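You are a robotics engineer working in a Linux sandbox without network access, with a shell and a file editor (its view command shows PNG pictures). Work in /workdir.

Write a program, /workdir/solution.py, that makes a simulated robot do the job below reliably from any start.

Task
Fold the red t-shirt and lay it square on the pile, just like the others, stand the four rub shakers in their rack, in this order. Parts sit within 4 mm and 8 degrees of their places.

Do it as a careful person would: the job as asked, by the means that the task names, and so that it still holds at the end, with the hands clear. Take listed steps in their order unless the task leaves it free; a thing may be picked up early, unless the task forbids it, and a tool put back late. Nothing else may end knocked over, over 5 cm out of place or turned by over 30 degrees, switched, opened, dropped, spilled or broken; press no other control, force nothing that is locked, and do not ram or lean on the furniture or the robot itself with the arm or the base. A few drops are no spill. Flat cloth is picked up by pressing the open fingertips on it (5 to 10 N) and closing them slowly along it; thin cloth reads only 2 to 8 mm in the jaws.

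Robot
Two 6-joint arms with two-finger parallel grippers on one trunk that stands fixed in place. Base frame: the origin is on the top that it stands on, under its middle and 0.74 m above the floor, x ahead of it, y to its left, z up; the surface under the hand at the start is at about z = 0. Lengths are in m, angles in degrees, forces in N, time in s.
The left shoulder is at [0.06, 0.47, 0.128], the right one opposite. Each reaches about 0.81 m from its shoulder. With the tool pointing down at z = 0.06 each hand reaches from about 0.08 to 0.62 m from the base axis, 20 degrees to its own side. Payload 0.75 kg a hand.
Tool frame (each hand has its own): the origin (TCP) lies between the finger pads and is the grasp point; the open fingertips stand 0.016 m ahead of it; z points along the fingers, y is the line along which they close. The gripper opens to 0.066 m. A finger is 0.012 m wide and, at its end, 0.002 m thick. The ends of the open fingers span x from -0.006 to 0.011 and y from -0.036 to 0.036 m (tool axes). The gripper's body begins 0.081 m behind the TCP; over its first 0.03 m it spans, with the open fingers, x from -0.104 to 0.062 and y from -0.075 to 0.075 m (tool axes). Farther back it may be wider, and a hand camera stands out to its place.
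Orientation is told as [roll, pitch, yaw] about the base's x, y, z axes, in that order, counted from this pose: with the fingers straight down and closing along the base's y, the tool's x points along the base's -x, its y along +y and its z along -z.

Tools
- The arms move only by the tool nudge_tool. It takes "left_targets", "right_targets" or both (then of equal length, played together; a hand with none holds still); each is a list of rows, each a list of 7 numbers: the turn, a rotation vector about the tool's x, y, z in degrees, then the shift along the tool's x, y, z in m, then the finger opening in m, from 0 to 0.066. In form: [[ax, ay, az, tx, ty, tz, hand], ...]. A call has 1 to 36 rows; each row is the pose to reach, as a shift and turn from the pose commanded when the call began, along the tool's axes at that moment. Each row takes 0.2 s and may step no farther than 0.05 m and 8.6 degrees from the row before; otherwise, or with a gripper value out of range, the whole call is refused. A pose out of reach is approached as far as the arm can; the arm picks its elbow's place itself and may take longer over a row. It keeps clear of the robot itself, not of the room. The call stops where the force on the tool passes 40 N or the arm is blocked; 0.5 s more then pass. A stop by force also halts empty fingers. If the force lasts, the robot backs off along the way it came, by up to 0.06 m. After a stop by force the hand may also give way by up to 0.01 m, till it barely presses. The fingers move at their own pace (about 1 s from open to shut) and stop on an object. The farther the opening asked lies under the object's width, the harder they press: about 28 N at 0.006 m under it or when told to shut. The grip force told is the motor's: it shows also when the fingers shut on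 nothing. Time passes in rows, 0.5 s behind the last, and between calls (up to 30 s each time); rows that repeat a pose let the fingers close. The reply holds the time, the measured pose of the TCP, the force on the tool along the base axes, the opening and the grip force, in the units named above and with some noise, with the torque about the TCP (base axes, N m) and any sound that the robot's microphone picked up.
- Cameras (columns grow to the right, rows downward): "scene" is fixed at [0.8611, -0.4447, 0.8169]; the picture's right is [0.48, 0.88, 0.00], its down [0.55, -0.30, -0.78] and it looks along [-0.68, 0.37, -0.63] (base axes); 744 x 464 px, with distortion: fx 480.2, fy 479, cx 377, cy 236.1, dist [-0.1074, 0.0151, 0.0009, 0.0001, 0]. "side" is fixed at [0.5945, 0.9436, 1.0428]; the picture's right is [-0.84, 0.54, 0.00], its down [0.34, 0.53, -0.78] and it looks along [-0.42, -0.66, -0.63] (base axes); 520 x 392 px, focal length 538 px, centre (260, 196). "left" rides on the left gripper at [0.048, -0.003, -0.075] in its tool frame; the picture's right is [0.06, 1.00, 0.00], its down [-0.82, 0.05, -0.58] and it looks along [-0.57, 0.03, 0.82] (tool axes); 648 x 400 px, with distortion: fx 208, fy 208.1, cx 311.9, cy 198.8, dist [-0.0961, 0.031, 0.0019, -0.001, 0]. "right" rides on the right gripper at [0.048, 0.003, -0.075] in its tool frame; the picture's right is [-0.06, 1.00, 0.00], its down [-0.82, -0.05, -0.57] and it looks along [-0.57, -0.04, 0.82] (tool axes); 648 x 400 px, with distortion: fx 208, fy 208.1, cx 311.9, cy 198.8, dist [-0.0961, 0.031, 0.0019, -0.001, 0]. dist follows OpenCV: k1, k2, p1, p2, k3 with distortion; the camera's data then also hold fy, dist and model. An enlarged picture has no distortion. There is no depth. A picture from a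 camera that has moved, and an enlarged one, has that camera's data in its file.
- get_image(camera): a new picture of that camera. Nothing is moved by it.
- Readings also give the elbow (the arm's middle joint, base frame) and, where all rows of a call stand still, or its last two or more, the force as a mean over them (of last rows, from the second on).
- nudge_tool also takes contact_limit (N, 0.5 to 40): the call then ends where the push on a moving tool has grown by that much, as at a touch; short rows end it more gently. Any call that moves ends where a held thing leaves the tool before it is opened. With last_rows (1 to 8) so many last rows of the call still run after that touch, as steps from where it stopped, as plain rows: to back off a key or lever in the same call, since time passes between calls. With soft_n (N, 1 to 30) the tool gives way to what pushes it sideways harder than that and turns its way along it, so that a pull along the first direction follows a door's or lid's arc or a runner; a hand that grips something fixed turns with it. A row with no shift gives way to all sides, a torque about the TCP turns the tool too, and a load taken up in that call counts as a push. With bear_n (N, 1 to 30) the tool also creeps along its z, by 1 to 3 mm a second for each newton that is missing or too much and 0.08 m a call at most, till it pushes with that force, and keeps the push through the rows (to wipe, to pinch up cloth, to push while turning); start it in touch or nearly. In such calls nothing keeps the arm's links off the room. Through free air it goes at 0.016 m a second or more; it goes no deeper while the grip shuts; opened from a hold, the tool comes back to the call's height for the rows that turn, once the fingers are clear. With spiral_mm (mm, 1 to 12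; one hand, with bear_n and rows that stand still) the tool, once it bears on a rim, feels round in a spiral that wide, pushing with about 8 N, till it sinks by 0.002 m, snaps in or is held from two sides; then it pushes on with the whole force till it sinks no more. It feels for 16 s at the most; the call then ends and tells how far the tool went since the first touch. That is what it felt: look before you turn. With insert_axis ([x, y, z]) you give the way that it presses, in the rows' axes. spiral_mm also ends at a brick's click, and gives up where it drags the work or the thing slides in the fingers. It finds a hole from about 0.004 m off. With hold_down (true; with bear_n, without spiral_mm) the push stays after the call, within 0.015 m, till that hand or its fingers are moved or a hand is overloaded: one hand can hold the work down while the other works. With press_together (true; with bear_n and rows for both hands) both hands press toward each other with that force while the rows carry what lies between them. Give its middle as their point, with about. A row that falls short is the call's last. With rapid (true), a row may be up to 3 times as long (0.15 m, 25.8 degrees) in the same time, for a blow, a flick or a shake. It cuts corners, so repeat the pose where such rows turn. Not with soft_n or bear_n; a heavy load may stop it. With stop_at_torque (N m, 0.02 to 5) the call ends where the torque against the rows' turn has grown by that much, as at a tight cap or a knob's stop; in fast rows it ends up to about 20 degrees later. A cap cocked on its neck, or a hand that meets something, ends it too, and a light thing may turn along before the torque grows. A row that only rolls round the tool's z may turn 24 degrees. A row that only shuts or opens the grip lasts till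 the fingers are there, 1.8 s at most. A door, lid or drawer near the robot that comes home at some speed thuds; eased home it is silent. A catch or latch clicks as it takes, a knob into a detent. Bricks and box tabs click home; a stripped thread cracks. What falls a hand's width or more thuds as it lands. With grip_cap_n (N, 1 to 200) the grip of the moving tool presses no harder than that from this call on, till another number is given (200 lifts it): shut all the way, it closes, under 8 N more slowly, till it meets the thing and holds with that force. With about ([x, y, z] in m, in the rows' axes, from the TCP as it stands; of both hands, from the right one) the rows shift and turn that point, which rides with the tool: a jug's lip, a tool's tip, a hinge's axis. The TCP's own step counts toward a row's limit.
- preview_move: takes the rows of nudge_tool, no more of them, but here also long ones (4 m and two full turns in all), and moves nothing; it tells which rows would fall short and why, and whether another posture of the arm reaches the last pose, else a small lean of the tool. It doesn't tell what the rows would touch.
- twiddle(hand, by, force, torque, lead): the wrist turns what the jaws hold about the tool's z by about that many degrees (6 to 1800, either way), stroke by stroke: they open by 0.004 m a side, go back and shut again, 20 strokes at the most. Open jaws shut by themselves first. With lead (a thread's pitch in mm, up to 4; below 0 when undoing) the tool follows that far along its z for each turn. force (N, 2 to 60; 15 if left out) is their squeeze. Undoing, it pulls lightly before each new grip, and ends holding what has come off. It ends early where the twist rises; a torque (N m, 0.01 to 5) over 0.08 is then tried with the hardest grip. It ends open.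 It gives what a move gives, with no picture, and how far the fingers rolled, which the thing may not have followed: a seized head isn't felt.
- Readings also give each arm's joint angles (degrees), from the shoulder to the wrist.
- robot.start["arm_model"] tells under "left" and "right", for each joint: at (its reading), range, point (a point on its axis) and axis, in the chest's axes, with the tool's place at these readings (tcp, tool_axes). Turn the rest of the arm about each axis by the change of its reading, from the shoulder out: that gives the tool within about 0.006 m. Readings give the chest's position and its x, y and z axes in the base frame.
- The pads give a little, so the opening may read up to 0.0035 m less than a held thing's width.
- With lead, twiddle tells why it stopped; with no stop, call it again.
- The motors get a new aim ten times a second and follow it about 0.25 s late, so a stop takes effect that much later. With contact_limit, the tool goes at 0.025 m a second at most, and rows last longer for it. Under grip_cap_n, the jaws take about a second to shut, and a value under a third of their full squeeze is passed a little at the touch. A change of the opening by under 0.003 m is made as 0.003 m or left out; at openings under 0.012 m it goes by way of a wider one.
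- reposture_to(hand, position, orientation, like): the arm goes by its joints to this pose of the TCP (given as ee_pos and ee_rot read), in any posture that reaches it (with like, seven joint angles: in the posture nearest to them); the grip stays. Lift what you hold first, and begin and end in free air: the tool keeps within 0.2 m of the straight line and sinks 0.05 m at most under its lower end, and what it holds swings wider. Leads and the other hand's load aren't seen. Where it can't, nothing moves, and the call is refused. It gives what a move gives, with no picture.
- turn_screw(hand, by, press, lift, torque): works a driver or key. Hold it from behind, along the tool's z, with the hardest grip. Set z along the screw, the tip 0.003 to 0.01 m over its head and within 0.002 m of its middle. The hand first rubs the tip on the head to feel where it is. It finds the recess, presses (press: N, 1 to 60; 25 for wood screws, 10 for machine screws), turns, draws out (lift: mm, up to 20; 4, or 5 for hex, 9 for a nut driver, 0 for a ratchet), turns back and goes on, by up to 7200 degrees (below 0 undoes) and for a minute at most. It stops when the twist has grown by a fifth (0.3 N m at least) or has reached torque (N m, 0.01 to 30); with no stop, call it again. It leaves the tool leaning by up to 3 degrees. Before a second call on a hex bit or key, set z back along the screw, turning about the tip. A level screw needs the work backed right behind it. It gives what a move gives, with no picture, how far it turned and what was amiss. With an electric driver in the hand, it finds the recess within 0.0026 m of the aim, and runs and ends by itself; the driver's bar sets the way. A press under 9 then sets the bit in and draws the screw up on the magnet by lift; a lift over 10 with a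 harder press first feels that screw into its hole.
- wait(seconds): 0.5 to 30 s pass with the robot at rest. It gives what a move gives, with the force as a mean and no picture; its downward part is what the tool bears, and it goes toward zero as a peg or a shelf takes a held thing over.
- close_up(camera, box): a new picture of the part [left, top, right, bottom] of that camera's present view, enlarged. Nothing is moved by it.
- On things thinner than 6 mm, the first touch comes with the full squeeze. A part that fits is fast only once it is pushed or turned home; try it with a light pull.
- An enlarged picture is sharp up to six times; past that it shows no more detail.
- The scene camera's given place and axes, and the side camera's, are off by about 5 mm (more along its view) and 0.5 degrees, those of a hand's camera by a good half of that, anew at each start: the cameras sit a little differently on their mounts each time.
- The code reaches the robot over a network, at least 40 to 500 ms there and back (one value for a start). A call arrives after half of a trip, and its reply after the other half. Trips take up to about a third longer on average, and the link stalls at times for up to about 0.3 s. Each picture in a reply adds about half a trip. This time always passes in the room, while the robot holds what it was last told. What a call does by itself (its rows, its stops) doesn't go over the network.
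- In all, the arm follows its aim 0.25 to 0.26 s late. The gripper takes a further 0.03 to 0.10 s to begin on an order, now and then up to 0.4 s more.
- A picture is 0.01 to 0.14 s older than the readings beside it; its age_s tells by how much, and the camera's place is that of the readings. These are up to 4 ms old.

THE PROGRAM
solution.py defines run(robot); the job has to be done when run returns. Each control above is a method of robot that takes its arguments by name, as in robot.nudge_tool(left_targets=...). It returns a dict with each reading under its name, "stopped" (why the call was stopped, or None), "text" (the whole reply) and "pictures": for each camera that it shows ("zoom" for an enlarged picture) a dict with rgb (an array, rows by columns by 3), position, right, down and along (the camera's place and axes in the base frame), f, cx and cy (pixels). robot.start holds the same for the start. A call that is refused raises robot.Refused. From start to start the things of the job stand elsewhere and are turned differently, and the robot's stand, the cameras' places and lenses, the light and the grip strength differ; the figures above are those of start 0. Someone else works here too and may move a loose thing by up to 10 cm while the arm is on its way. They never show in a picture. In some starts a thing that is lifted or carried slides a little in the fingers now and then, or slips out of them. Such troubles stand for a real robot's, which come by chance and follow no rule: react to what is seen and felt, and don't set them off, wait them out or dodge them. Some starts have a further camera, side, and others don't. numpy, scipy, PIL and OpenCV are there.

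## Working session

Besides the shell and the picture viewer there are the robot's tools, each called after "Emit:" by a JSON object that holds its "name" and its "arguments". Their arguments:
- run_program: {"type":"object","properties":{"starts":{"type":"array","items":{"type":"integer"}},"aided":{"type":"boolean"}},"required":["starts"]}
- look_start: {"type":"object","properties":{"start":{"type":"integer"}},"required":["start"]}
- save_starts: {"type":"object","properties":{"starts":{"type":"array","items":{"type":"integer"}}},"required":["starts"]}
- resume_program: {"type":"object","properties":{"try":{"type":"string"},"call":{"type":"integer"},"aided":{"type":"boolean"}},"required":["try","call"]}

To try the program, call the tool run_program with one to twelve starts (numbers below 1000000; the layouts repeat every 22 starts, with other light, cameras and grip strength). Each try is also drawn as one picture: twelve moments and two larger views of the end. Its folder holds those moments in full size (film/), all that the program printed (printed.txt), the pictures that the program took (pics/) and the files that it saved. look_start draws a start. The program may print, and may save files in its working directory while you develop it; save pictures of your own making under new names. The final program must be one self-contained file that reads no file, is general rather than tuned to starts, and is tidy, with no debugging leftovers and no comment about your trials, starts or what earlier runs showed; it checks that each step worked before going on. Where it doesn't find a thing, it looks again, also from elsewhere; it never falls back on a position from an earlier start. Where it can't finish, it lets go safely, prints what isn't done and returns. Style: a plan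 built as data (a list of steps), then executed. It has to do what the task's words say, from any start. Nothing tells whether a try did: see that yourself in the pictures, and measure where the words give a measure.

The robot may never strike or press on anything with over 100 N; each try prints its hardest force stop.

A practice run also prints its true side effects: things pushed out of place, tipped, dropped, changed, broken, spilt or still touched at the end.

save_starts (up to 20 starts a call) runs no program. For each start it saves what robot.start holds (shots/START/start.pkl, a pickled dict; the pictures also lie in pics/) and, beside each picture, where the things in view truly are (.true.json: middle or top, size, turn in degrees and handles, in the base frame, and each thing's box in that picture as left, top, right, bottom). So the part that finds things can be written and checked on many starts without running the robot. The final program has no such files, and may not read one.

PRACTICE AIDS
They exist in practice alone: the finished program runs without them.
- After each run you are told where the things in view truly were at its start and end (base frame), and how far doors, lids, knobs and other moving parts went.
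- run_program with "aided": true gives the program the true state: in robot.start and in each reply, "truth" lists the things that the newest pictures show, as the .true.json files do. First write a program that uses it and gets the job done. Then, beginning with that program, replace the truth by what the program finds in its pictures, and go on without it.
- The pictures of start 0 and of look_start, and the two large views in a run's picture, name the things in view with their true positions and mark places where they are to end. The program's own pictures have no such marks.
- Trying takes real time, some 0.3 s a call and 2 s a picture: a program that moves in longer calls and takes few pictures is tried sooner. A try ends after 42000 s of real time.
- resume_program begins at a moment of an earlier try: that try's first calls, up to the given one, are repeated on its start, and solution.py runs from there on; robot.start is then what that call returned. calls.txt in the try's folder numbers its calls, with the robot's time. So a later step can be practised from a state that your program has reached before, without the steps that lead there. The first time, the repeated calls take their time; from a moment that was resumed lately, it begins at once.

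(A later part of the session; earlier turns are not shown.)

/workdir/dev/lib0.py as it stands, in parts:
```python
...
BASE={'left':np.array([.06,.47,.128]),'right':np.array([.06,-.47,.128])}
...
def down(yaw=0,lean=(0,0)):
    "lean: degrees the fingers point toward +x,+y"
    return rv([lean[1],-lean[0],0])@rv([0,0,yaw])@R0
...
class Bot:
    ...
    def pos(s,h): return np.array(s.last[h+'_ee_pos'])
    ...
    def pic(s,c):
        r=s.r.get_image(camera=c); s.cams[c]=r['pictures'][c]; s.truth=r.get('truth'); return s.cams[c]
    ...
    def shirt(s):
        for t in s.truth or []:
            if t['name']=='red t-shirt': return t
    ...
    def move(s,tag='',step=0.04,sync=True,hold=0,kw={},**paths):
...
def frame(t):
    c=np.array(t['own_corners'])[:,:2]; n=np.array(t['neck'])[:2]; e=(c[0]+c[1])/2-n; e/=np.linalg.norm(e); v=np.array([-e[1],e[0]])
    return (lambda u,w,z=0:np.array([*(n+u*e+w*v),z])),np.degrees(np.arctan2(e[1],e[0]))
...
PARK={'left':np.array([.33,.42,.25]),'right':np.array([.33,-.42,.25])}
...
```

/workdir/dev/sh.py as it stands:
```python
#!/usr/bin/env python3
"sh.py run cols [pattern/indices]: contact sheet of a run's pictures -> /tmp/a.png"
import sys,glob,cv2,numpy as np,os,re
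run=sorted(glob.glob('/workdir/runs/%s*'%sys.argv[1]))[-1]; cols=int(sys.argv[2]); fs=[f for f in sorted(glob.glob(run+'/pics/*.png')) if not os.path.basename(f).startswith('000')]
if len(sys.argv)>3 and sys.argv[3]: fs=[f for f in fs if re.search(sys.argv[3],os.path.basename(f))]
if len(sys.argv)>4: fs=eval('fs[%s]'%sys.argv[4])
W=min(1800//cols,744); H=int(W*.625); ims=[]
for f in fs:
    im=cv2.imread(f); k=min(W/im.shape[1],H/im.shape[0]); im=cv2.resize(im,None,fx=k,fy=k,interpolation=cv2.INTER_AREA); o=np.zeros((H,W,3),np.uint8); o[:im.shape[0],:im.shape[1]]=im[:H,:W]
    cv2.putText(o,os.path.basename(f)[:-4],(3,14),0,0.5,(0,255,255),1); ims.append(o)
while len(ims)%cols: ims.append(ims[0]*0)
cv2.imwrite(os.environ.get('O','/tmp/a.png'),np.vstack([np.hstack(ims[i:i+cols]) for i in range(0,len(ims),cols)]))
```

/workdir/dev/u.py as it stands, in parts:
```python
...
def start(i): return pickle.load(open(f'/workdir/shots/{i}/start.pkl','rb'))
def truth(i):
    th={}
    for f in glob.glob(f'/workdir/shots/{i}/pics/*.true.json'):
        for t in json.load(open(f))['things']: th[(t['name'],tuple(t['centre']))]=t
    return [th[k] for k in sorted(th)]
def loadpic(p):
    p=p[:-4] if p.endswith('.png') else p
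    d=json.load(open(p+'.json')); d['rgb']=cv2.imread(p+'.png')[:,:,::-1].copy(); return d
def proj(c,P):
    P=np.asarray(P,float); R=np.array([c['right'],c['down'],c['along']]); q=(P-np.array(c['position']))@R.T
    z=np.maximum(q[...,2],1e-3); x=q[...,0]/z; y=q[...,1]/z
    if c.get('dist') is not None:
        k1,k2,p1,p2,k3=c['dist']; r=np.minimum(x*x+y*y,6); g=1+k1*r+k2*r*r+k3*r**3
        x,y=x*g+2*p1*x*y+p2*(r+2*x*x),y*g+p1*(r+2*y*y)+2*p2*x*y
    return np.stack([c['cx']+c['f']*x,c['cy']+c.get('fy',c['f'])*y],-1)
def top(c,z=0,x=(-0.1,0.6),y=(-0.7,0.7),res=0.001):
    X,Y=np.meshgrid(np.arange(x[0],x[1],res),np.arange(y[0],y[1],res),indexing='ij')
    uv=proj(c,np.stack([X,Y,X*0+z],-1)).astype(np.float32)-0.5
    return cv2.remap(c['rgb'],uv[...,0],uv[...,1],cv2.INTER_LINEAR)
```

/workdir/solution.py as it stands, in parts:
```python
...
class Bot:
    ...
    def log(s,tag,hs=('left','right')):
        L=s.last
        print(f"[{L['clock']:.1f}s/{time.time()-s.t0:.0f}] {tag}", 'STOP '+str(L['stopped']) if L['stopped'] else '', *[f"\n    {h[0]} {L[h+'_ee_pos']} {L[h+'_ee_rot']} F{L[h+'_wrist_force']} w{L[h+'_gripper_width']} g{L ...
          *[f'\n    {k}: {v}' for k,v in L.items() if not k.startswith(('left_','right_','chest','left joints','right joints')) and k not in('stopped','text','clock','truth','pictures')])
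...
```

```bash
cd /workdir; ls runs; for r in runs/00[5-7]*; do echo $r; grep -v "^{" $r/printed.txt; done; dev/sh.py 005 3
```

```text
003_start0
004_start7
005_start2
005_start20
005_start21
runs/005_start2
0.125
[5.7s/26] bear  
    l [0.2348, 0.1394, 0.0194] [-0.4, -0.8, -22.9] F[-1.7, 1.5, 14.7] w0.03 g0.3
[7.7s/62] pinch  
    l [0.2359, 0.1412, 0.0197] [-0.2, -0.6, -22.8] F[-2.1, 2.4, 10.7] w0.0036 g23.1
[9.5s/93] half  
    l [0.2374, 0.0444, 0.1083] [0.9, 1.0, -23.0] F[-3.4, 9.5, -1.4] w0.0036 g22.8
[11.4s/124] over  
    l [0.2454, -0.0632, 0.0256] [1.0, 0.9, -22.9] F[-3.6, 11.5, 1.8] w0.0036 g22.8
[23.0s/189] bear  
    l [0.4842, 0.0824, 0.0223] [-0.9, -1.0, 2.2] F[0.4, -1.0, 3.1] w0.0304 g0.1
[25.4s/194] pinch  
    l [0.4842, 0.0858, 0.0172] [-0.5, -0.8, 2.3] F[3.3, -1.0, 9.3] w0.0 g25.0
[26.7s/197] half  
    l [0.4805, 0.0463, 0.051] [-3.3, -2.9, 1.8] F[9.0, -8.9, -0.2] w0.0 g24.7
[28.3s/208] over  
    l [0.4781, 0.0085, 0.0286] [-8.8, -7.3, 2.4] F[-9.3, 11.6, 0.4] w0.0 g25.0
runs/005_start20
0.075
[6.2s/30] bear  
    l [0.4002, 0.084, 0.0215] [-0.6, -0.9, 1.7] F[0.1, -0.5, 11.0] w0.03 g0.1
[13.1s/145] pinch  
    l [0.4001, 0.0843, 0.0217] [-0.5, -0.8, 1.7] F[-0.1, -1.4, 9.3] w0.0024 g6.7
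[14.6s/167] half  
    l [0.4034, 0.0526, 0.0523] [1.1, 0.9, 2.3] F[-8.1, 11.1, -1.2] w0.002 g5.5
[16.8s/193] over  
    l [0.4057, 0.0143, 0.0256] [1.3, 0.9, 2.4] F[-8.9, 13.2, 0.8] w0.0022 g6.3
[30.0s/286] bear  
    l [0.1858, 0.1387, 0.0223] [0.6, -0.8, -88.3] F[-0.7, 0.9, 14.1] w0.0302 g0.0
[32.2s/311] pinch  
    l [0.1857, 0.1388, 0.0217] [0.5, -0.7, -88.5] F[-0.6, -0.9, 10.4] w0.0036 g19.3
[33.9s/331] half  
    l [0.1897, 0.0465, 0.1064] [-0.6, 1.6, -88.0] F[-1.4, 8.0, -0.9] w0.0036 g19.5
[36.3s/359] over  
    l [0.1914, -0.0579, 0.0294] [-0.5, 1.4, -87.9] F[-3.3, 12.5, 6.0] w0.0036 g19.6
runs/005_start21
0.115
[7.0s/27] bear  
    l [0.4731, 0.0875, 0.018] [0.2, -0.8, -39.6] F[2.5, -3.7, 10.3] w0.0293 g0.1 
    r [0.2105, 0.1567, 0.0178] [0.0, -16.9, 79.8] F[-4.2, -16.4, 4.5] w0.03 g0.0
[18.6s/231] pinch  
    l [0.4694, 0.083, 0.018] [-0.2, -0.9, -40.6] F[0.5, -2.1, 10.1] w0.0019 g15.7 
    r [0.2154, 0.1644, 0.0171] [-0.4, -18.5, 79.7] F[-2.0, -11.4, 9.8] w0.003 g33.4
[20.9s/269] half  
    l [0.4713, 0.0554, 0.0508] [0.3, -0.8, -39.8] F[-8.9, 9.5, -0.7] w0.0019 g15.6 
    r [0.2114, 0.0381, 0.1042] [0.4, 2.6, 80.2] F[4.5, 15.7, 1.4] w0.003 g33.1
[23.3s/306] over  
    l [0.4714, 0.0149, 0.0236] [-0.9, -8.7, -40.1] F[5.1, -5.5, 2.3] w0.0019 g15.2 
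    r [0.2143, -0.0776, 0.0295] [0.3, 1.1, 80.3] F[1.8, 2.8, 1.5] w0.003 g33.1
```

View /tmp/a.png

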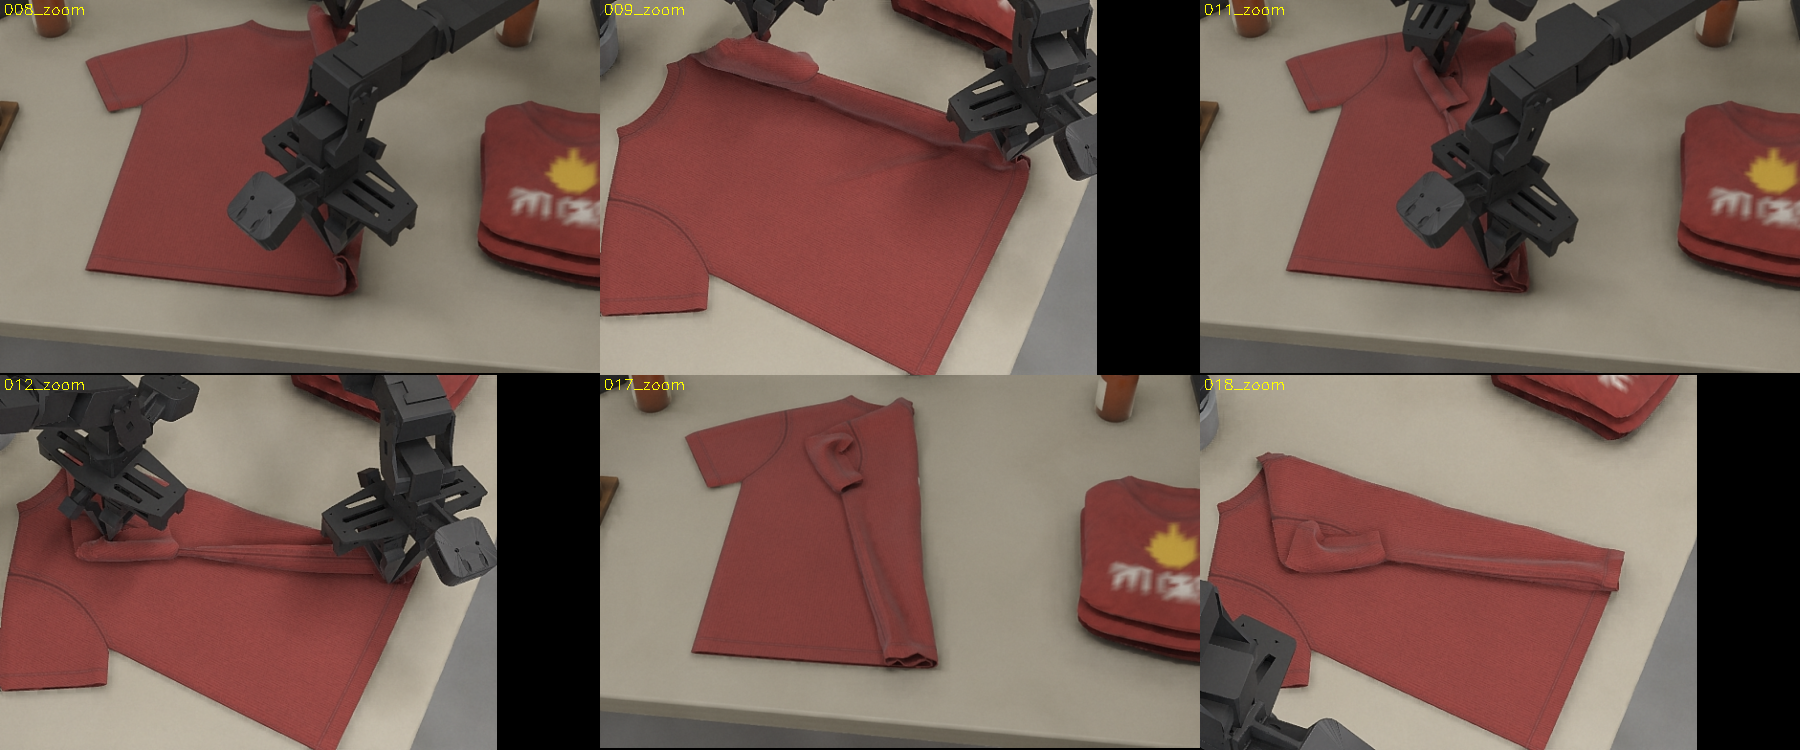

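```bash
cd /workdir; sed -i "s|glob.glob('/workdir/runs/%s\*'%sys.argv\[1\])|glob.glob('/workdir/runs/%s'%(sys.argv[1] if 'start' in sys.argv[1] else sys.argv[1]+'*'))|" dev/sh.py; dev/sh.py 005_start2 4 '' ':6'; O=/tmp/b.png dev/sh.py 005_start20 4; python3 -c "
import cv2,numpy as np
cv2.imwrite('/tmp/a.png',np.vstack([cv2.imread('/tmp/a.png'),cv2.imread('/tmp/b.png')]))"
```

```text
(no output)
```

View /tmp/a.png

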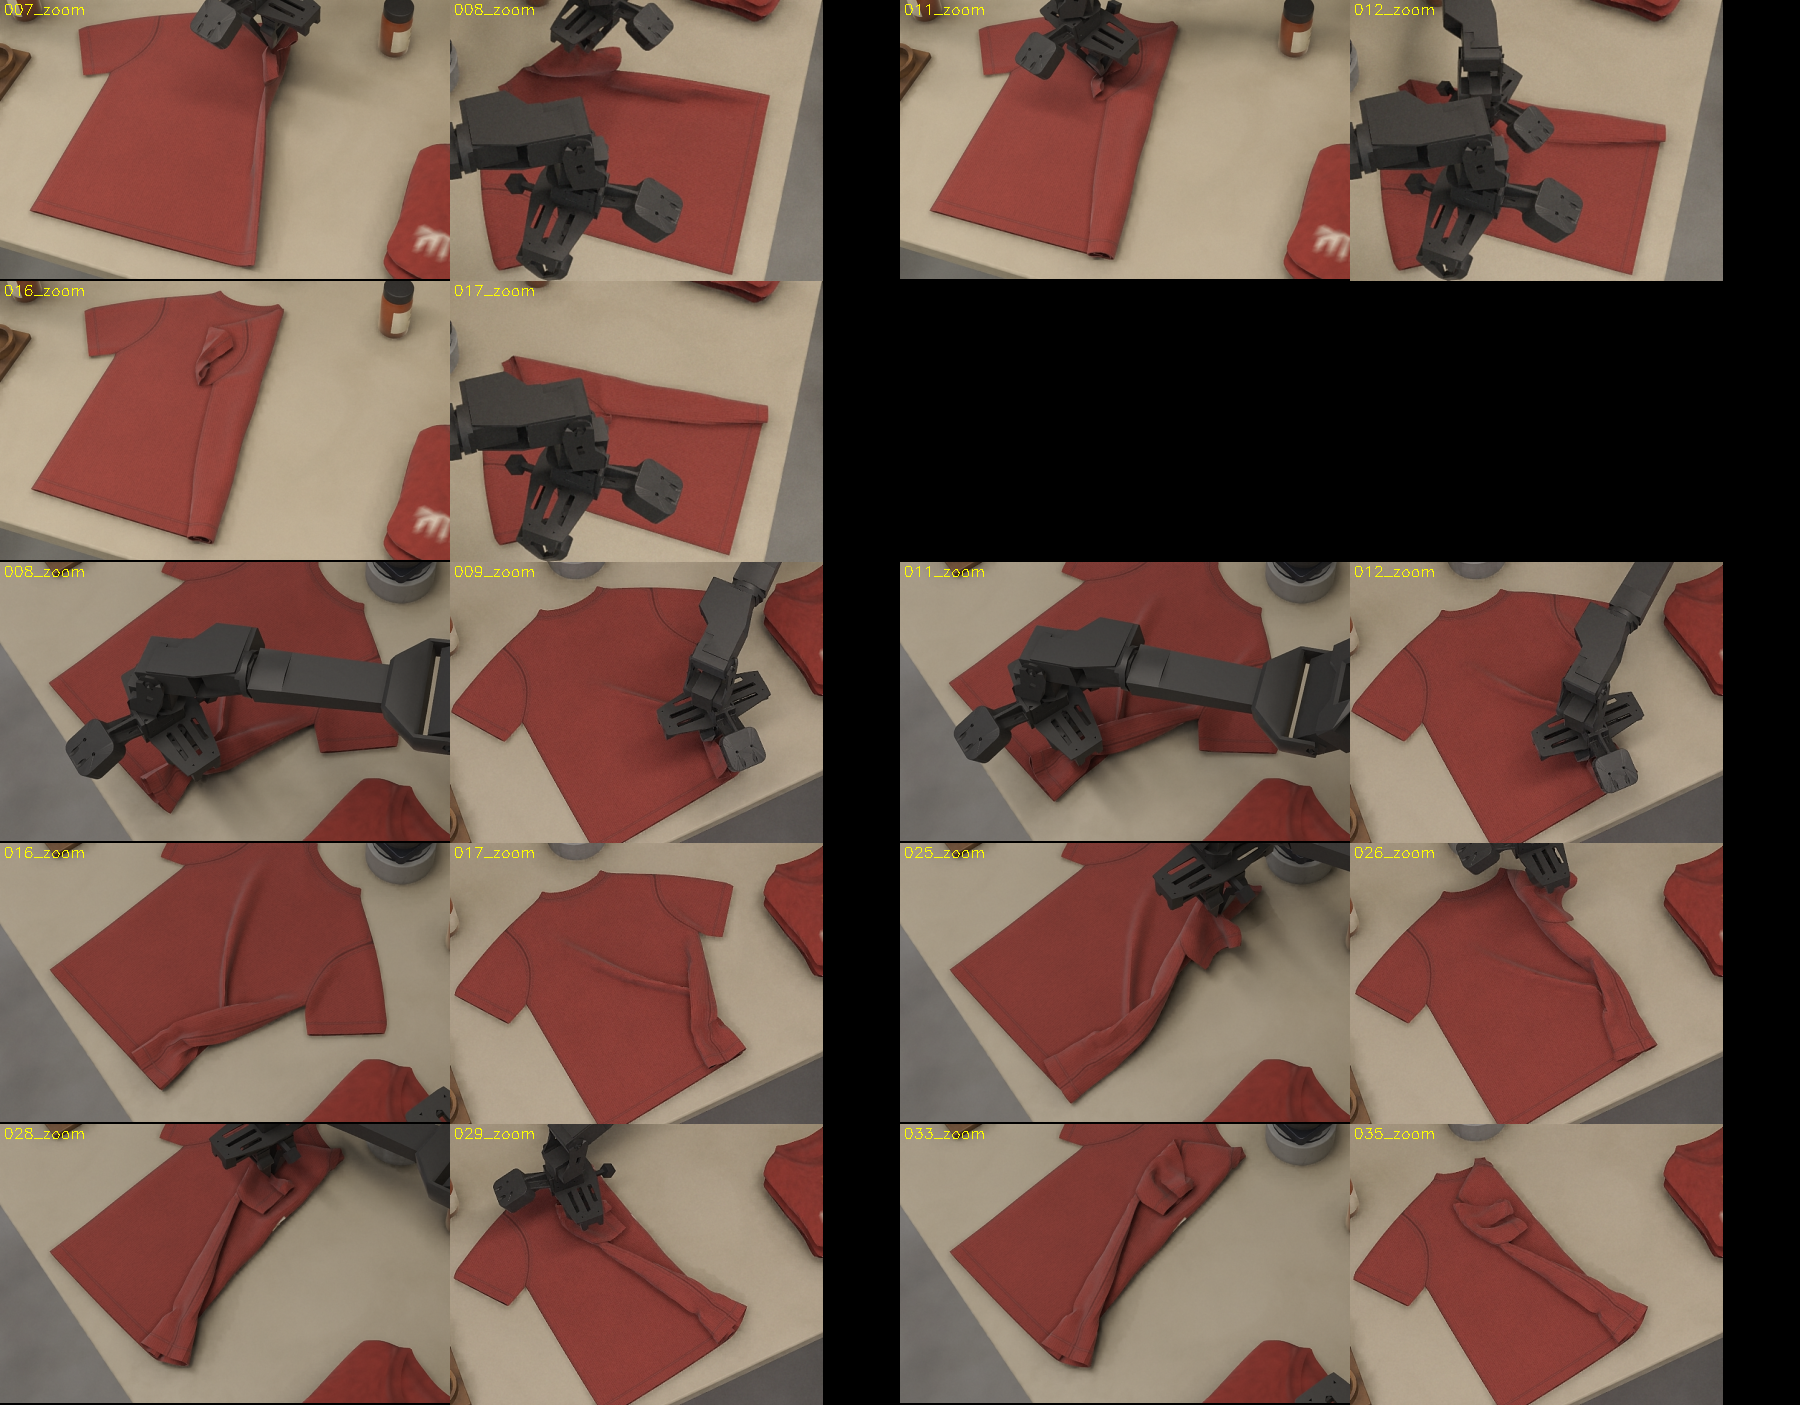

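```bash
cd /workdir
cd dev; cat > t2.py <<'E'
from u import *
c=loadpic('/workdir/runs/003_start0/pics/004_zoom.png')
im=top(c,z=0.003,x=(.08,.56),y=(-.32,.22),res=0.0005)
f=cv2.GaussianBlur(im.astype(np.float32),(0,0),1)+1
m=(np.log(f[...,0]/f[...,1])>0.5)&(np.log(f[...,2]/f[...,1])>-0.25)
cs,_=cv2.findContours(m.astype(np.uint8),cv2.RETR_EXTERNAL,cv2.CHAIN_APPROX_NONE); k=max(cs,key=cv2.contourArea)
p=cv2.approxPolyDP(k,2.0,True)[:,0].astype(float); P=np.stack([.08+p[:,1]*.0005,-.32+p[:,0]*.0005],1)
t=[t for t in truth(0) if t['name']=='red t-shirt'][0]; C=np.array(t['own_corners'])[:,:2]; n=np.array(t['neck'])[:2]
e=(C[0]+C[1])/2-n; e/=np.linalg.norm(e); M=np.array([e,[-e[1],e[0]]])
print((C-n)@M.T); print((P-n)@M.T)
# colour statistics
for cam in ('scene','left','right'):
  out=[]
  for i in range(40):
    s=start(i); c=s['pictures'][cam]; a=c['rgb'].astype(float)+1
    L=np.log(a[...,[0,2]]/a[...,[1]]); red=(L[...,0]>.55)&(L[...,1]>-.3)&(a[...,0]>60)
    if cam=='scene':
        X,Y=np.meshgrid(np.arange(0,.5,.01),np.arange(-.6,.6,.01)); uv=proj(c,np.stack([X,Y,X*0],-1)).reshape(-1,2).astype(int); uv=uv[(uv>=0).all(1)&(uv[:,0]<744)&(uv[:,1]<464)]; px=a[uv[:,1],uv[:,0]]
    else: px=a[:150].reshape(-1,3)
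    px=px[(px[:,1]>np.percentile(px[:,1],60))]; tb=np.median(px,0); r=np.median(a[red],0) if red.any() else tb*np.nan
    out.append([*tb,np.log(tb[0]/tb[1]),np.log(tb[2]/tb[1]),*r,np.log(r[0]/r[1]*tb[1]/tb[0]),np.log(r[2]/r[1]*tb[1]/tb[2])])
  out=np.array(out); print(cam); print(np.nanpercentile(out,[0,10,50,90,100],axis=0).round(2))
E
python3 t2.py
```

```text
[[ 0.3855  0.1506]
 [ 0.385  -0.1506]
 [ 0.079  -0.2299]
 [ 0.0791  0.2304]]
[[ 0.0987  0.2317]
 [ 0.0878  0.2201]
 [ 0.0504  0.1533]
 [ 0.0407  0.1327]
 [ 0.0409  0.1256]
 [ 0.0347  0.1194]
 [ 0.0352  0.1178]
 [ 0.0129  0.0676]
 [ 0.0111  0.0586]
 [ 0.0095  0.0572]
 [ 0.0099  0.0537]
 [ 0.0033  0.0519]
 [-0.0004  0.047 ]
 [ 0.0039  0.0409]
 [ 0.0099  0.0252]
 [ 0.0129 -0.0025]
 [ 0.0113 -0.0204]
 [ 0.0084 -0.0308]
 [-0.0023 -0.0505]
 [ 0.005  -0.0577]
 [ 0.007  -0.0578]
 [ 0.0299 -0.1161]
 [ 0.0351 -0.1248]
 [ 0.0415 -0.144 ]
 [ 0.0644 -0.1894]
 [ 0.0871 -0.2282]
 [ 0.0938 -0.2344]
 [ 0.0993 -0.2351]
 [ 0.1581 -0.1992]
 [ 0.175  -0.1872]
 [ 0.1752 -0.1843]
 [ 0.1683 -0.167 ]
 [ 0.1612 -0.1532]
 [ 0.1628 -0.1508]
 [ 0.1754 -0.1497]
 [ 0.391  -0.1498]
 [ 0.3926 -0.0618]
 [ 0.3928  0.1443]
 [ 0.3873  0.1455]
 [ 0.3788  0.1443]
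 [ 0.3608  0.1454]
 [ 0.1947  0.1453]
 [ 0.1668  0.1472]
 [ 0.1648  0.1493]
 [ 0.1649  0.1523]
 [ 0.1763  0.1769]
 [ 0.1776  0.1854]
 [ 0.1096  0.2288]
 [ 0.1022  0.2326]]
scene
[[134.   127.   104.     0.01  -0.25 115.    54.    44.     0.59   0.02]
 [153.   139.7  117.8    0.05  -0.2  122.    56.    50.9    0.62   0.03]
 [161.5  151.   130.5    0.08  -0.16 134.5   64.    58.5    0.68   0.04]
 [177.5  165.1  142.     0.12  -0.12 146.4   72.2   67.     0.7    0.07]
 [198.   176.   151.     0.18  -0.09 165.    79.    73.     0.73   0.08]]
left
[[108.    93.    76.     0.02  -0.23  93.    37.    30.     0.64  -0.01]
 [153.5  136.7  114.7    0.05  -0.2  123.8   56.6   48.7    0.65   0.02]
 [165.5  152.5  131.     0.08  -0.16 135.5   62.5   55.     0.68   0.04]
 [189.1  172.4  155.2    0.11  -0.12 152.5   72.    66.2    0.77   0.06]
 [207.   191.   165.     0.15  -0.09 166.    80.    73.     0.79   0.09]]
right
[[143.   131.   113.    -0.01  -0.19 114.    54.    47.     0.55  -0.  ]
 [158.1  145.7  128.7    0.02  -0.16 117.9   56.9   51.9    0.58   0.02]
 [173.5  164.5  146.     0.06  -0.13 139.5   70.    63.5    0.65   0.03]
 [204.1  189.6  167.5    0.09  -0.09 160.7   81.1   75.2    0.67   0.05]
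 [222.   210.   185.     0.16  -0.07 189.    97.    91.     0.7    0.07]]
```

```bash
cd /workdir; cat > dev/e3.py <<'E'
import pickle
def run(robot):
    b=Bot(robot); t=b.shirt(); S,yaw=frame(t); rng=np.random.default_rng(1); data=[]
    for h in ('left','right'): b.C[h]=(b.pos(h)+[0,0,.007],down(0))
    b.move('',sync=False,**{h:[(PARK[h],down(0))] for h in PARK})
    for h,sg in (('left',1),('right',-1)):
        n=0
        while n<22:
            low=n>=14
            T=S(rng.uniform(.1,.2),sg*rng.uniform(.13,.19)) if low or n%3 else S(rng.uniform(.05,.35),sg*rng.uniform(0,.15))
            R=down(-sg*45+rng.uniform(-100,100),rng.uniform(-20,20,2)*(.5 if low else 1)); d=rng.uniform(.13,.17) if low else rng.uniform(.28,.48)
            cam=T-d*(R@[-.15,0,.99]); P=cam-R@[.048,0,-.075]; W=P-.2*R[:,2]-BASE[h]
            if not .25<np.linalg.norm(W)<.56 or P[0]<.17 or P[2]<(.04 if low else .16): continue
            if low and (abs(P[1]-T[1])>.05 or P[0]<.19): continue
            up=lambda p:np.array([p[0],p[1],max(p[2],.16)])
            b.move('',sync=False,hold=2,**{h:[(up(b.C[h][0]),),(up(P),R),(P,)]})
            c=b.pic(h); n+=1
            data.append(dict(h=h,cam=c,cmd=b.C[h],read={k:v for k,v in b.last.items() if k not in('pictures','truth')}))
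        b.move('',sync=False,**{h:[(up(b.C[h][0]),),(PARK[h],down(0))]})
    pickle.dump(dict(data=data,shirt=t,model=robot.start['arm_model']),open('cal.pkl','wb'))
E
dev/mk lib0.py e3.py
```

```text
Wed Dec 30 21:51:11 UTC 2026
```

Emit:
{"name": "run_program", "arguments": {"starts": [2,4,7,13,14,21,24,29], "aided": true}}

```text
start 2: the program ran to its end; ended at 157 s after 91 calls; force stops 0; side effects: none; picture: runs/006_start2/film.png
truly, at the start (base frame, m): red t-shirt middle [0.305, -0.05, 0.002], its own corners (two of the hem, then the upper outer ends) [[0.505, 0.107, 0.002], [0.515, -0.194, 0.003], [0.212, -0.284, 0.003], [0.196, 0.176, 0.003]], the middle of its top edge [0.125, -0.057, 0.002], 100% lying open; rub shaker middle [0.198, -0.483, 0.046], turned -76.0 degrees; rub shaker middle [0.199, -0.374, 0.046], turned -17.0 degrees; rub shaker middle [0.111, 0.206, 0.046], turned -147.0 degrees; rub shaker middle [0.11, 0.336, 0.046], turned 127.0 degrees; folded red t-shirt middle [0.39, 0.347, 0.051], turned 81.0 degrees; folded red t-shirt middle [0.397, 0.346, 0.03], turned 82.0 degrees; display rack middle [0.36, -0.395, 0.014], turned 90.0 degrees; folded red t-shirt middle [0.392, 0.353, 0.01], turned 79.0 degrees
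truly, at the end (base frame, m): red t-shirt middle [0.305, -0.05, 0.002], its own corners (two of the hem, then the upper outer ends) [[0.505, 0.107, 0.002], [0.515, -0.194, 0.003], [0.212, -0.284, 0.003], [0.196, 0.176, 0.003]], the middle of its top edge [0.125, -0.057, 0.002], 100% lying open; rub shaker middle [0.198, -0.483, 0.046], turned -76.0 degrees; rub shaker middle [0.199, -0.374, 0.046], turned -17.0 degrees; rub shaker middle [0.111, 0.206, 0.046], turned -147.0 degrees; rub shaker middle [0.11, 0.336, 0.046], turned 127.0 degrees; folded red t-shirt middle [0.39, 0.347, 0.051], turned 81.0 degrees; display rack middle [0.36, -0.395, 0.014], turned 90.0 degrees; folded red t-shirt middle [0.397, 0.346, 0.03], turned 82.0 degrees; folded red t-shirt middle [0.392, 0.353, 0.01], turned 79.0 degrees

start 4: the program ran to its end; ended at 170 s after 91 calls; force stops 0; side effects: none; picture: runs/006_start4/film.png
truly, at the start (base frame, m): red t-shirt middle [0.279, 0.039, 0.002], its own corners (two of the hem, then the upper outer ends) [[0.479, 0.196, 0.002], [0.489, -0.105, 0.002], [0.185, -0.194, 0.003], [0.171, 0.266, 0.003]], the middle of its top edge [0.099, 0.033, 0.002], 100% lying open; rub shaker middle [0.111, -0.325, 0.046], turned 63.0 degrees; rub shaker middle [0.219, -0.252, 0.046], turned -172.0 degrees; rub shaker middle [0.244, 0.577, 0.046], turned -36.0 degrees; rub shaker middle [0.191, 0.43, 0.046], turned -39.0 degrees; folded red t-shirt middle [0.368, 0.386, 0.051], turned 68.0 degrees; display rack middle [0.36, -0.295, 0.014], turned 90.0 degrees; folded red t-shirt middle [0.377, 0.384, 0.03], turned 69.0 degrees; folded red t-shirt middle [0.373, 0.392, 0.01], turned 67.0 degrees
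truly, at the end (base frame, m): red t-shirt middle [0.279, 0.039, 0.002], its own corners (two of the hem, then the upper outer ends) [[0.479, 0.196, 0.002], [0.489, -0.105, 0.002], [0.185, -0.194, 0.003], [0.171, 0.266, 0.003]], the middle of its top edge [0.099, 0.033, 0.002], 100% lying open; rub shaker middle [0.111, -0.325, 0.046], turned 63.0 degrees; rub shaker middle [0.219, -0.252, 0.046], turned -172.0 degrees; rub shaker middle [0.244, 0.577, 0.046], turned -36.0 degrees; rub shaker middle [0.191, 0.43, 0.046], turned -39.0 degrees; folded red t-shirt middle [0.368, 0.386, 0.051], turned 68.0 degrees; folded red t-shirt middle [0.377, 0.384, 0.03], turned 69.0 degrees; folded red t-shirt middle [0.373, 0.392, 0.01], turned 67.0 degrees; display rack middle [0.36, -0.295, 0.014], turned 90.0 degrees

start 7: the program ran to its end; ended at 160 s after 91 calls; force stops 0; side effects: none; picture: runs/006_start7/film.png
truly, at the start (base frame, m): red t-shirt middle [0.319, -0.055, 0.002], its own corners (two of the hem, then the upper outer ends) [[0.52, 0.101, 0.002], [0.528, -0.2, 0.002], [0.224, -0.288, 0.003], [0.212, 0.172, 0.003]], the middle of its top edge [0.139, -0.06, 0.002], 100% lying open; rub shaker middle [0.066, -0.306, 0.046], turned -34.0 degrees; rub shaker middle [0.21, -0.403, 0.046], turned 54.0 degrees; rub shaker middle [0.054, 0.335, 0.046], turned 129.0 degrees; rub shaker middle [0.125, 0.191, 0.046], turned 137.0 degrees; display rack middle [0.36, -0.395, 0.014], turned 90.0 degrees; folded red t-shirt middle [0.39, 0.308, 0.051], turned 84.0 degrees; folded red t-shirt middle [0.396, 0.308, 0.03], turned 85.0 degrees; folded red t-shirt middle [0.391, 0.314, 0.01], turned 82.0 degrees
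truly, at the end (base frame, m): red t-shirt middle [0.319, -0.055, 0.002], its own corners (two of the hem, then the upper outer ends) [[0.52, 0.101, 0.002], [0.528, -0.2, 0.002], [0.224, -0.288, 0.003], [0.212, 0.172, 0.003]], the middle of its top edge [0.139, -0.06, 0.002], 100% lying open; rub shaker middle [0.066, -0.306, 0.046], turned -34.0 degrees; rub shaker middle [0.21, -0.403, 0.046], turned 54.0 degrees; rub shaker middle [0.054, 0.335, 0.046], turned 129.0 degrees; rub shaker middle [0.125, 0.191, 0.046], turned 137.0 degrees; folded red t-shirt middle [0.39, 0.308, 0.051], turned 84.0 degrees; display rack middle [0.36, -0.395, 0.014], turned 90.0 degrees; folded red t-shirt middle [0.396, 0.308, 0.03], turned 85.0 degrees; folded red t-shirt middle [0.391, 0.314, 0.01], turned 82.0 degrees

start 13: the program ran to its end; ended at 203 s after 91 calls; force stops 0; side effects: none; picture: runs/006_start13/film.png
truly, at the start (base frame, m): red t-shirt middle [0.305, 0.05, 0.002], its own corners (two of the hem, then the upper outer ends) [[0.505, 0.207, 0.002], [0.515, -0.094, 0.003], [0.212, -0.184, 0.003], [0.196, 0.276, 0.003]], the middle of its top edge [0.125, 0.043, 0.002], 100% lying open; rub shaker middle [0.159, -0.35, 0.046], turned 138.0 degrees; rub shaker middle [0.108, -0.192, 0.046], turned -15.0 degrees; rub shaker middle [0.322, 0.53, 0.046], turned -139.0 degrees; rub shaker middle [0.082, 0.305, 0.046], turned -93.0 degrees; display rack middle [0.36, -0.295, 0.014], turned 90.0 degrees; folded red t-shirt middle [0.401, 0.364, 0.051], turned 91.0 degrees; folded red t-shirt middle [0.407, 0.363, 0.03], turned 92.0 degrees; folded red t-shirt middle [0.4, 0.369, 0.01], turned 89.0 degrees
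truly, at the end (base frame, m): red t-shirt middle [0.305, 0.05, 0.002], its own corners (two of the hem, then the upper outer ends) [[0.505, 0.207, 0.002], [0.515, -0.094, 0.003], [0.212, -0.184, 0.003], [0.196, 0.276, 0.003]], the middle of its top edge [0.125, 0.043, 0.002], 100% lying open; rub shaker middle [0.159, -0.35, 0.046], turned 138.0 degrees; rub shaker middle [0.108, -0.192, 0.046], turned -15.0 degrees; rub shaker middle [0.322, 0.53, 0.046], turned -139.0 degrees; rub shaker middle [0.082, 0.305, 0.046], turned -93.0 degrees; folded red t-shirt middle [0.401, 0.364, 0.051], turned 91.0 degrees; folded red t-shirt middle [0.407, 0.363, 0.03], turned 92.0 degrees; folded red t-shirt middle [0.4, 0.369, 0.01], turned 89.0 degrees; display rack middle [0.36, -0.295, 0.014], turned 90.0 degrees

start 14: the program ran to its end; ended at 160 s after 91 calls; force stops 0; side effects: none; picture: runs/006_start14/film.png
truly, at the start (base frame, m): red t-shirt middle [0.305, -0.05, 0.002], its own corners (two of the hem, then the upper outer ends) [[0.505, 0.108, 0.002], [0.515, -0.194, 0.003], [0.212, -0.284, 0.003], [0.196, 0.176, 0.003]], the middle of its top edge [0.125, -0.056, 0.002], 100% lying open; rub shaker middle [0.232, -0.478, 0.046], turned 170.0 degrees; rub shaker middle [0.157, -0.369, 0.046], turned -166.0 degrees; rub shaker middle [0.212, 0.449, 0.046], turned 123.0 degrees; rub shaker middle [0.121, 0.278, 0.046], turned -7.0 degrees; display rack middle [0.36, -0.395, 0.014], turned 90.0 degrees; folded red t-shirt middle [0.404, 0.277, 0.051], turned 92.0 degrees; folded red t-shirt middle [0.409, 0.275, 0.03], turned 93.0 degrees; folded red t-shirt middle [0.403, 0.282, 0.01], turned 90.0 degrees
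truly, at the end (base frame, m): red t-shirt middle [0.305, -0.05, 0.002], its own corners (two of the hem, then the upper outer ends) [[0.505, 0.108, 0.002], [0.515, -0.194, 0.003], [0.212, -0.284, 0.003], [0.196, 0.176, 0.003]], the middle of its top edge [0.125, -0.056, 0.002], 100% lying open; rub shaker middle [0.232, -0.478, 0.046], turned 170.0 degrees; rub shaker middle [0.157, -0.369, 0.046], turned -166.0 degrees; rub shaker middle [0.212, 0.449, 0.046], turned 123.0 degrees; rub shaker middle [0.121, 0.278, 0.046], turned -7.0 degrees; display rack middle [0.36, -0.395, 0.014], turned 90.0 degrees; folded red t-shirt middle [0.404, 0.277, 0.051], turned 92.0 degrees; folded red t-shirt middle [0.409, 0.275, 0.03], turned 93.0 degrees; folded red t-shirt middle [0.403, 0.282, 0.01], turned 90.0 degrees

start 21: the program ran to its end; ended at 165 s after 91 calls; force stops 0; side effects: none; picture: runs/006_start21/film.png
truly, at the start (base frame, m): red t-shirt middle [0.295, -0.048, 0.002], its own corners (two of the hem, then the upper outer ends) [[0.495, 0.109, 0.002], [0.505, -0.192, 0.002], [0.202, -0.282, 0.003], [0.186, 0.178, 0.003]], the middle of its top edge [0.115, -0.055, 0.002], 100% lying open; rub shaker middle [0.136, -0.321, 0.046], turned -69.0 degrees; rub shaker middle [0.248, -0.574, 0.046], turned -96.0 degrees; rub shaker middle [0.195, 0.406, 0.046], turned -167.0 degrees; rub shaker middle [0.097, 0.26, 0.046], turned -81.0 degrees; display rack middle [0.36, -0.395, 0.014], turned 90.0 degrees; folded red t-shirt middle [0.363, 0.284, 0.051], turned 81.0 degrees; folded red t-shirt middle [0.37, 0.283, 0.03], turned 82.0 degrees; folded red t-shirt middle [0.365, 0.29, 0.01], turned 80.0 degrees
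truly, at the end (base frame, m): red t-shirt middle [0.295, -0.048, 0.002], its own corners (two of the hem, then the upper outer ends) [[0.495, 0.109, 0.002], [0.505, -0.192, 0.002], [0.202, -0.282, 0.003], [0.186, 0.178, 0.003]], the middle of its top edge [0.115, -0.055, 0.002], 100% lying open; rub shaker middle [0.136, -0.321, 0.046], turned -69.0 degrees; rub shaker middle [0.248, -0.574, 0.046], turned -96.0 degrees; rub shaker middle [0.195, 0.406, 0.046], turned -167.0 degrees; rub shaker middle [0.097, 0.26, 0.046], turned -81.0 degrees; display rack middle [0.36, -0.395, 0.014], turned 90.0 degrees; folded red t-shirt middle [0.363, 0.284, 0.051], turned 81.0 degrees; folded red t-shirt middle [0.37, 0.283, 0.03], turned 82.0 degrees; folded red t-shirt middle [0.365, 0.29, 0.01], turned 80.0 degrees

start 24: the program ran to its end; ended at 163 s after 91 calls; force stops 0; side effects: none; picture: runs/006_start24/film.png
truly, at the start (base frame, m): red t-shirt middle [0.305, -0.05, 0.002], its own corners (two of the hem, then the upper outer ends) [[0.505, 0.107, 0.002], [0.515, -0.194, 0.003], [0.212, -0.284, 0.003], [0.196, 0.176, 0.003]], the middle of its top edge [0.125, -0.057, 0.002], 100% lying open; rub shaker middle [0.198, -0.483, 0.046], turned -76.0 degrees; rub shaker middle [0.199, -0.374, 0.046], turned -17.0 degrees; rub shaker middle [0.111, 0.206, 0.046], turned -147.0 degrees; rub shaker middle [0.11, 0.336, 0.046], turned 127.0 degrees; folded red t-shirt middle [0.39, 0.347, 0.051], turned 81.0 degrees; folded red t-shirt middle [0.397, 0.346, 0.03], turned 82.0 degrees; folded red t-shirt middle [0.392, 0.353, 0.01], turned 79.0 degrees; display rack middle [0.36, -0.395, 0.014], turned 90.0 degrees
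truly, at the end (base frame, m): red t-shirt middle [0.305, -0.05, 0.002], its own corners (two of the hem, then the upper outer ends) [[0.505, 0.107, 0.002], [0.515, -0.194, 0.003], [0.212, -0.284, 0.003], [0.196, 0.176, 0.003]], the middle of its top edge [0.125, -0.057, 0.002], 100% lying open; rub shaker middle [0.198, -0.483, 0.046], turned -76.0 degrees; rub shaker middle [0.199, -0.374, 0.046], turned -17.0 degrees; rub shaker middle [0.111, 0.206, 0.046], turned -147.0 degrees; rub shaker middle [0.11, 0.336, 0.046], turned 127.0 degrees; folded red t-shirt middle [0.39, 0.347, 0.051], turned 81.0 degrees; folded red t-shirt middle [0.397, 0.346, 0.03], turned 82.0 degrees; display rack middle [0.36, -0.395, 0.014], turned 90.0 degrees; folded red t-shirt middle [0.392, 0.353, 0.01], turned 79.0 degrees

start 29: the program ran to its end; ended at 162 s after 91 calls; force stops 0; side effects: none; picture: runs/006_start29/film.png
truly, at the start (base frame, m): red t-shirt middle [0.319, -0.055, 0.002], its own corners (two of the hem, then the upper outer ends) [[0.52, 0.101, 0.002], [0.528, -0.2, 0.002], [0.224, -0.288, 0.003], [0.212, 0.172, 0.003]], the middle of its top edge [0.139, -0.06, 0.002], 100% lying open; rub shaker middle [0.066, -0.306, 0.046], turned -34.0 degrees; rub shaker middle [0.21, -0.403, 0.046], turned 54.0 degrees; rub shaker middle [0.054, 0.335, 0.046], turned 129.0 degrees; rub shaker middle [0.125, 0.191, 0.046], turned 137.0 degrees; display rack middle [0.36, -0.395, 0.014], turned 90.0 degrees; folded red t-shirt middle [0.39, 0.308, 0.051], turned 84.0 degrees; folded red t-shirt middle [0.396, 0.308, 0.03], turned 85.0 degrees; folded red t-shirt middle [0.391, 0.314, 0.01], turned 82.0 degrees
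truly, at the end (base frame, m): red t-shirt middle [0.319, -0.055, 0.002], its own corners (two of the hem, then the upper outer ends) [[0.52, 0.101, 0.002], [0.528, -0.2, 0.002], [0.224, -0.288, 0.003], [0.212, 0.172, 0.003]], the middle of its top edge [0.139, -0.06, 0.002], 100% lying open; rub shaker middle [0.066, -0.306, 0.046], turned -34.0 degrees; rub shaker middle [0.21, -0.403, 0.046], turned 54.0 degrees; rub shaker middle [0.054, 0.335, 0.046], turned 129.0 degrees; rub shaker middle [0.125, 0.191, 0.046], turned 137.0 degrees; folded red t-shirt middle [0.39, 0.308, 0.051], turned 84.0 degrees; display rack middle [0.36, -0.395, 0.014], turned 90.0 degrees; folded red t-shirt middle [0.396, 0.308, 0.03], turned 85.0 degrees; folded red t-shirt middle [0.391, 0.314, 0.01], turned 82.0 degrees
```

```bash
cd /workdir; ls runs/006_start2; dev/sh.py 006_start2 6 '' ':36'; python3 - <<'E'
import pickle,glob
for f in glob.glob('/workdir/runs/006*/cal.pkl'):
    d=pickle.load(open(f,'rb'))
    print(f,[(i,k[:40]) for i,e in enumerate(d['data']) for k in e['read'] if 'reach' in k or 'stopped in' in k or 'clear' in k])
E
```

```text
cal.pkl
calls.txt
film
film.png
pics
printed.txt
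solution.py
/workdir/runs/006_start2/cal.pkl []
/workdir/runs/006_start29/cal.pkl []
/workdir/runs/006_start24/cal.pkl []
/workdir/runs/006_start7/cal.pkl []
/workdir/runs/006_start4/cal.pkl []
/workdir/runs/006_start14/cal.pkl []
/workdir/runs/006_start21/cal.pkl []
/workdir/runs/006_start13/cal.pkl []
```

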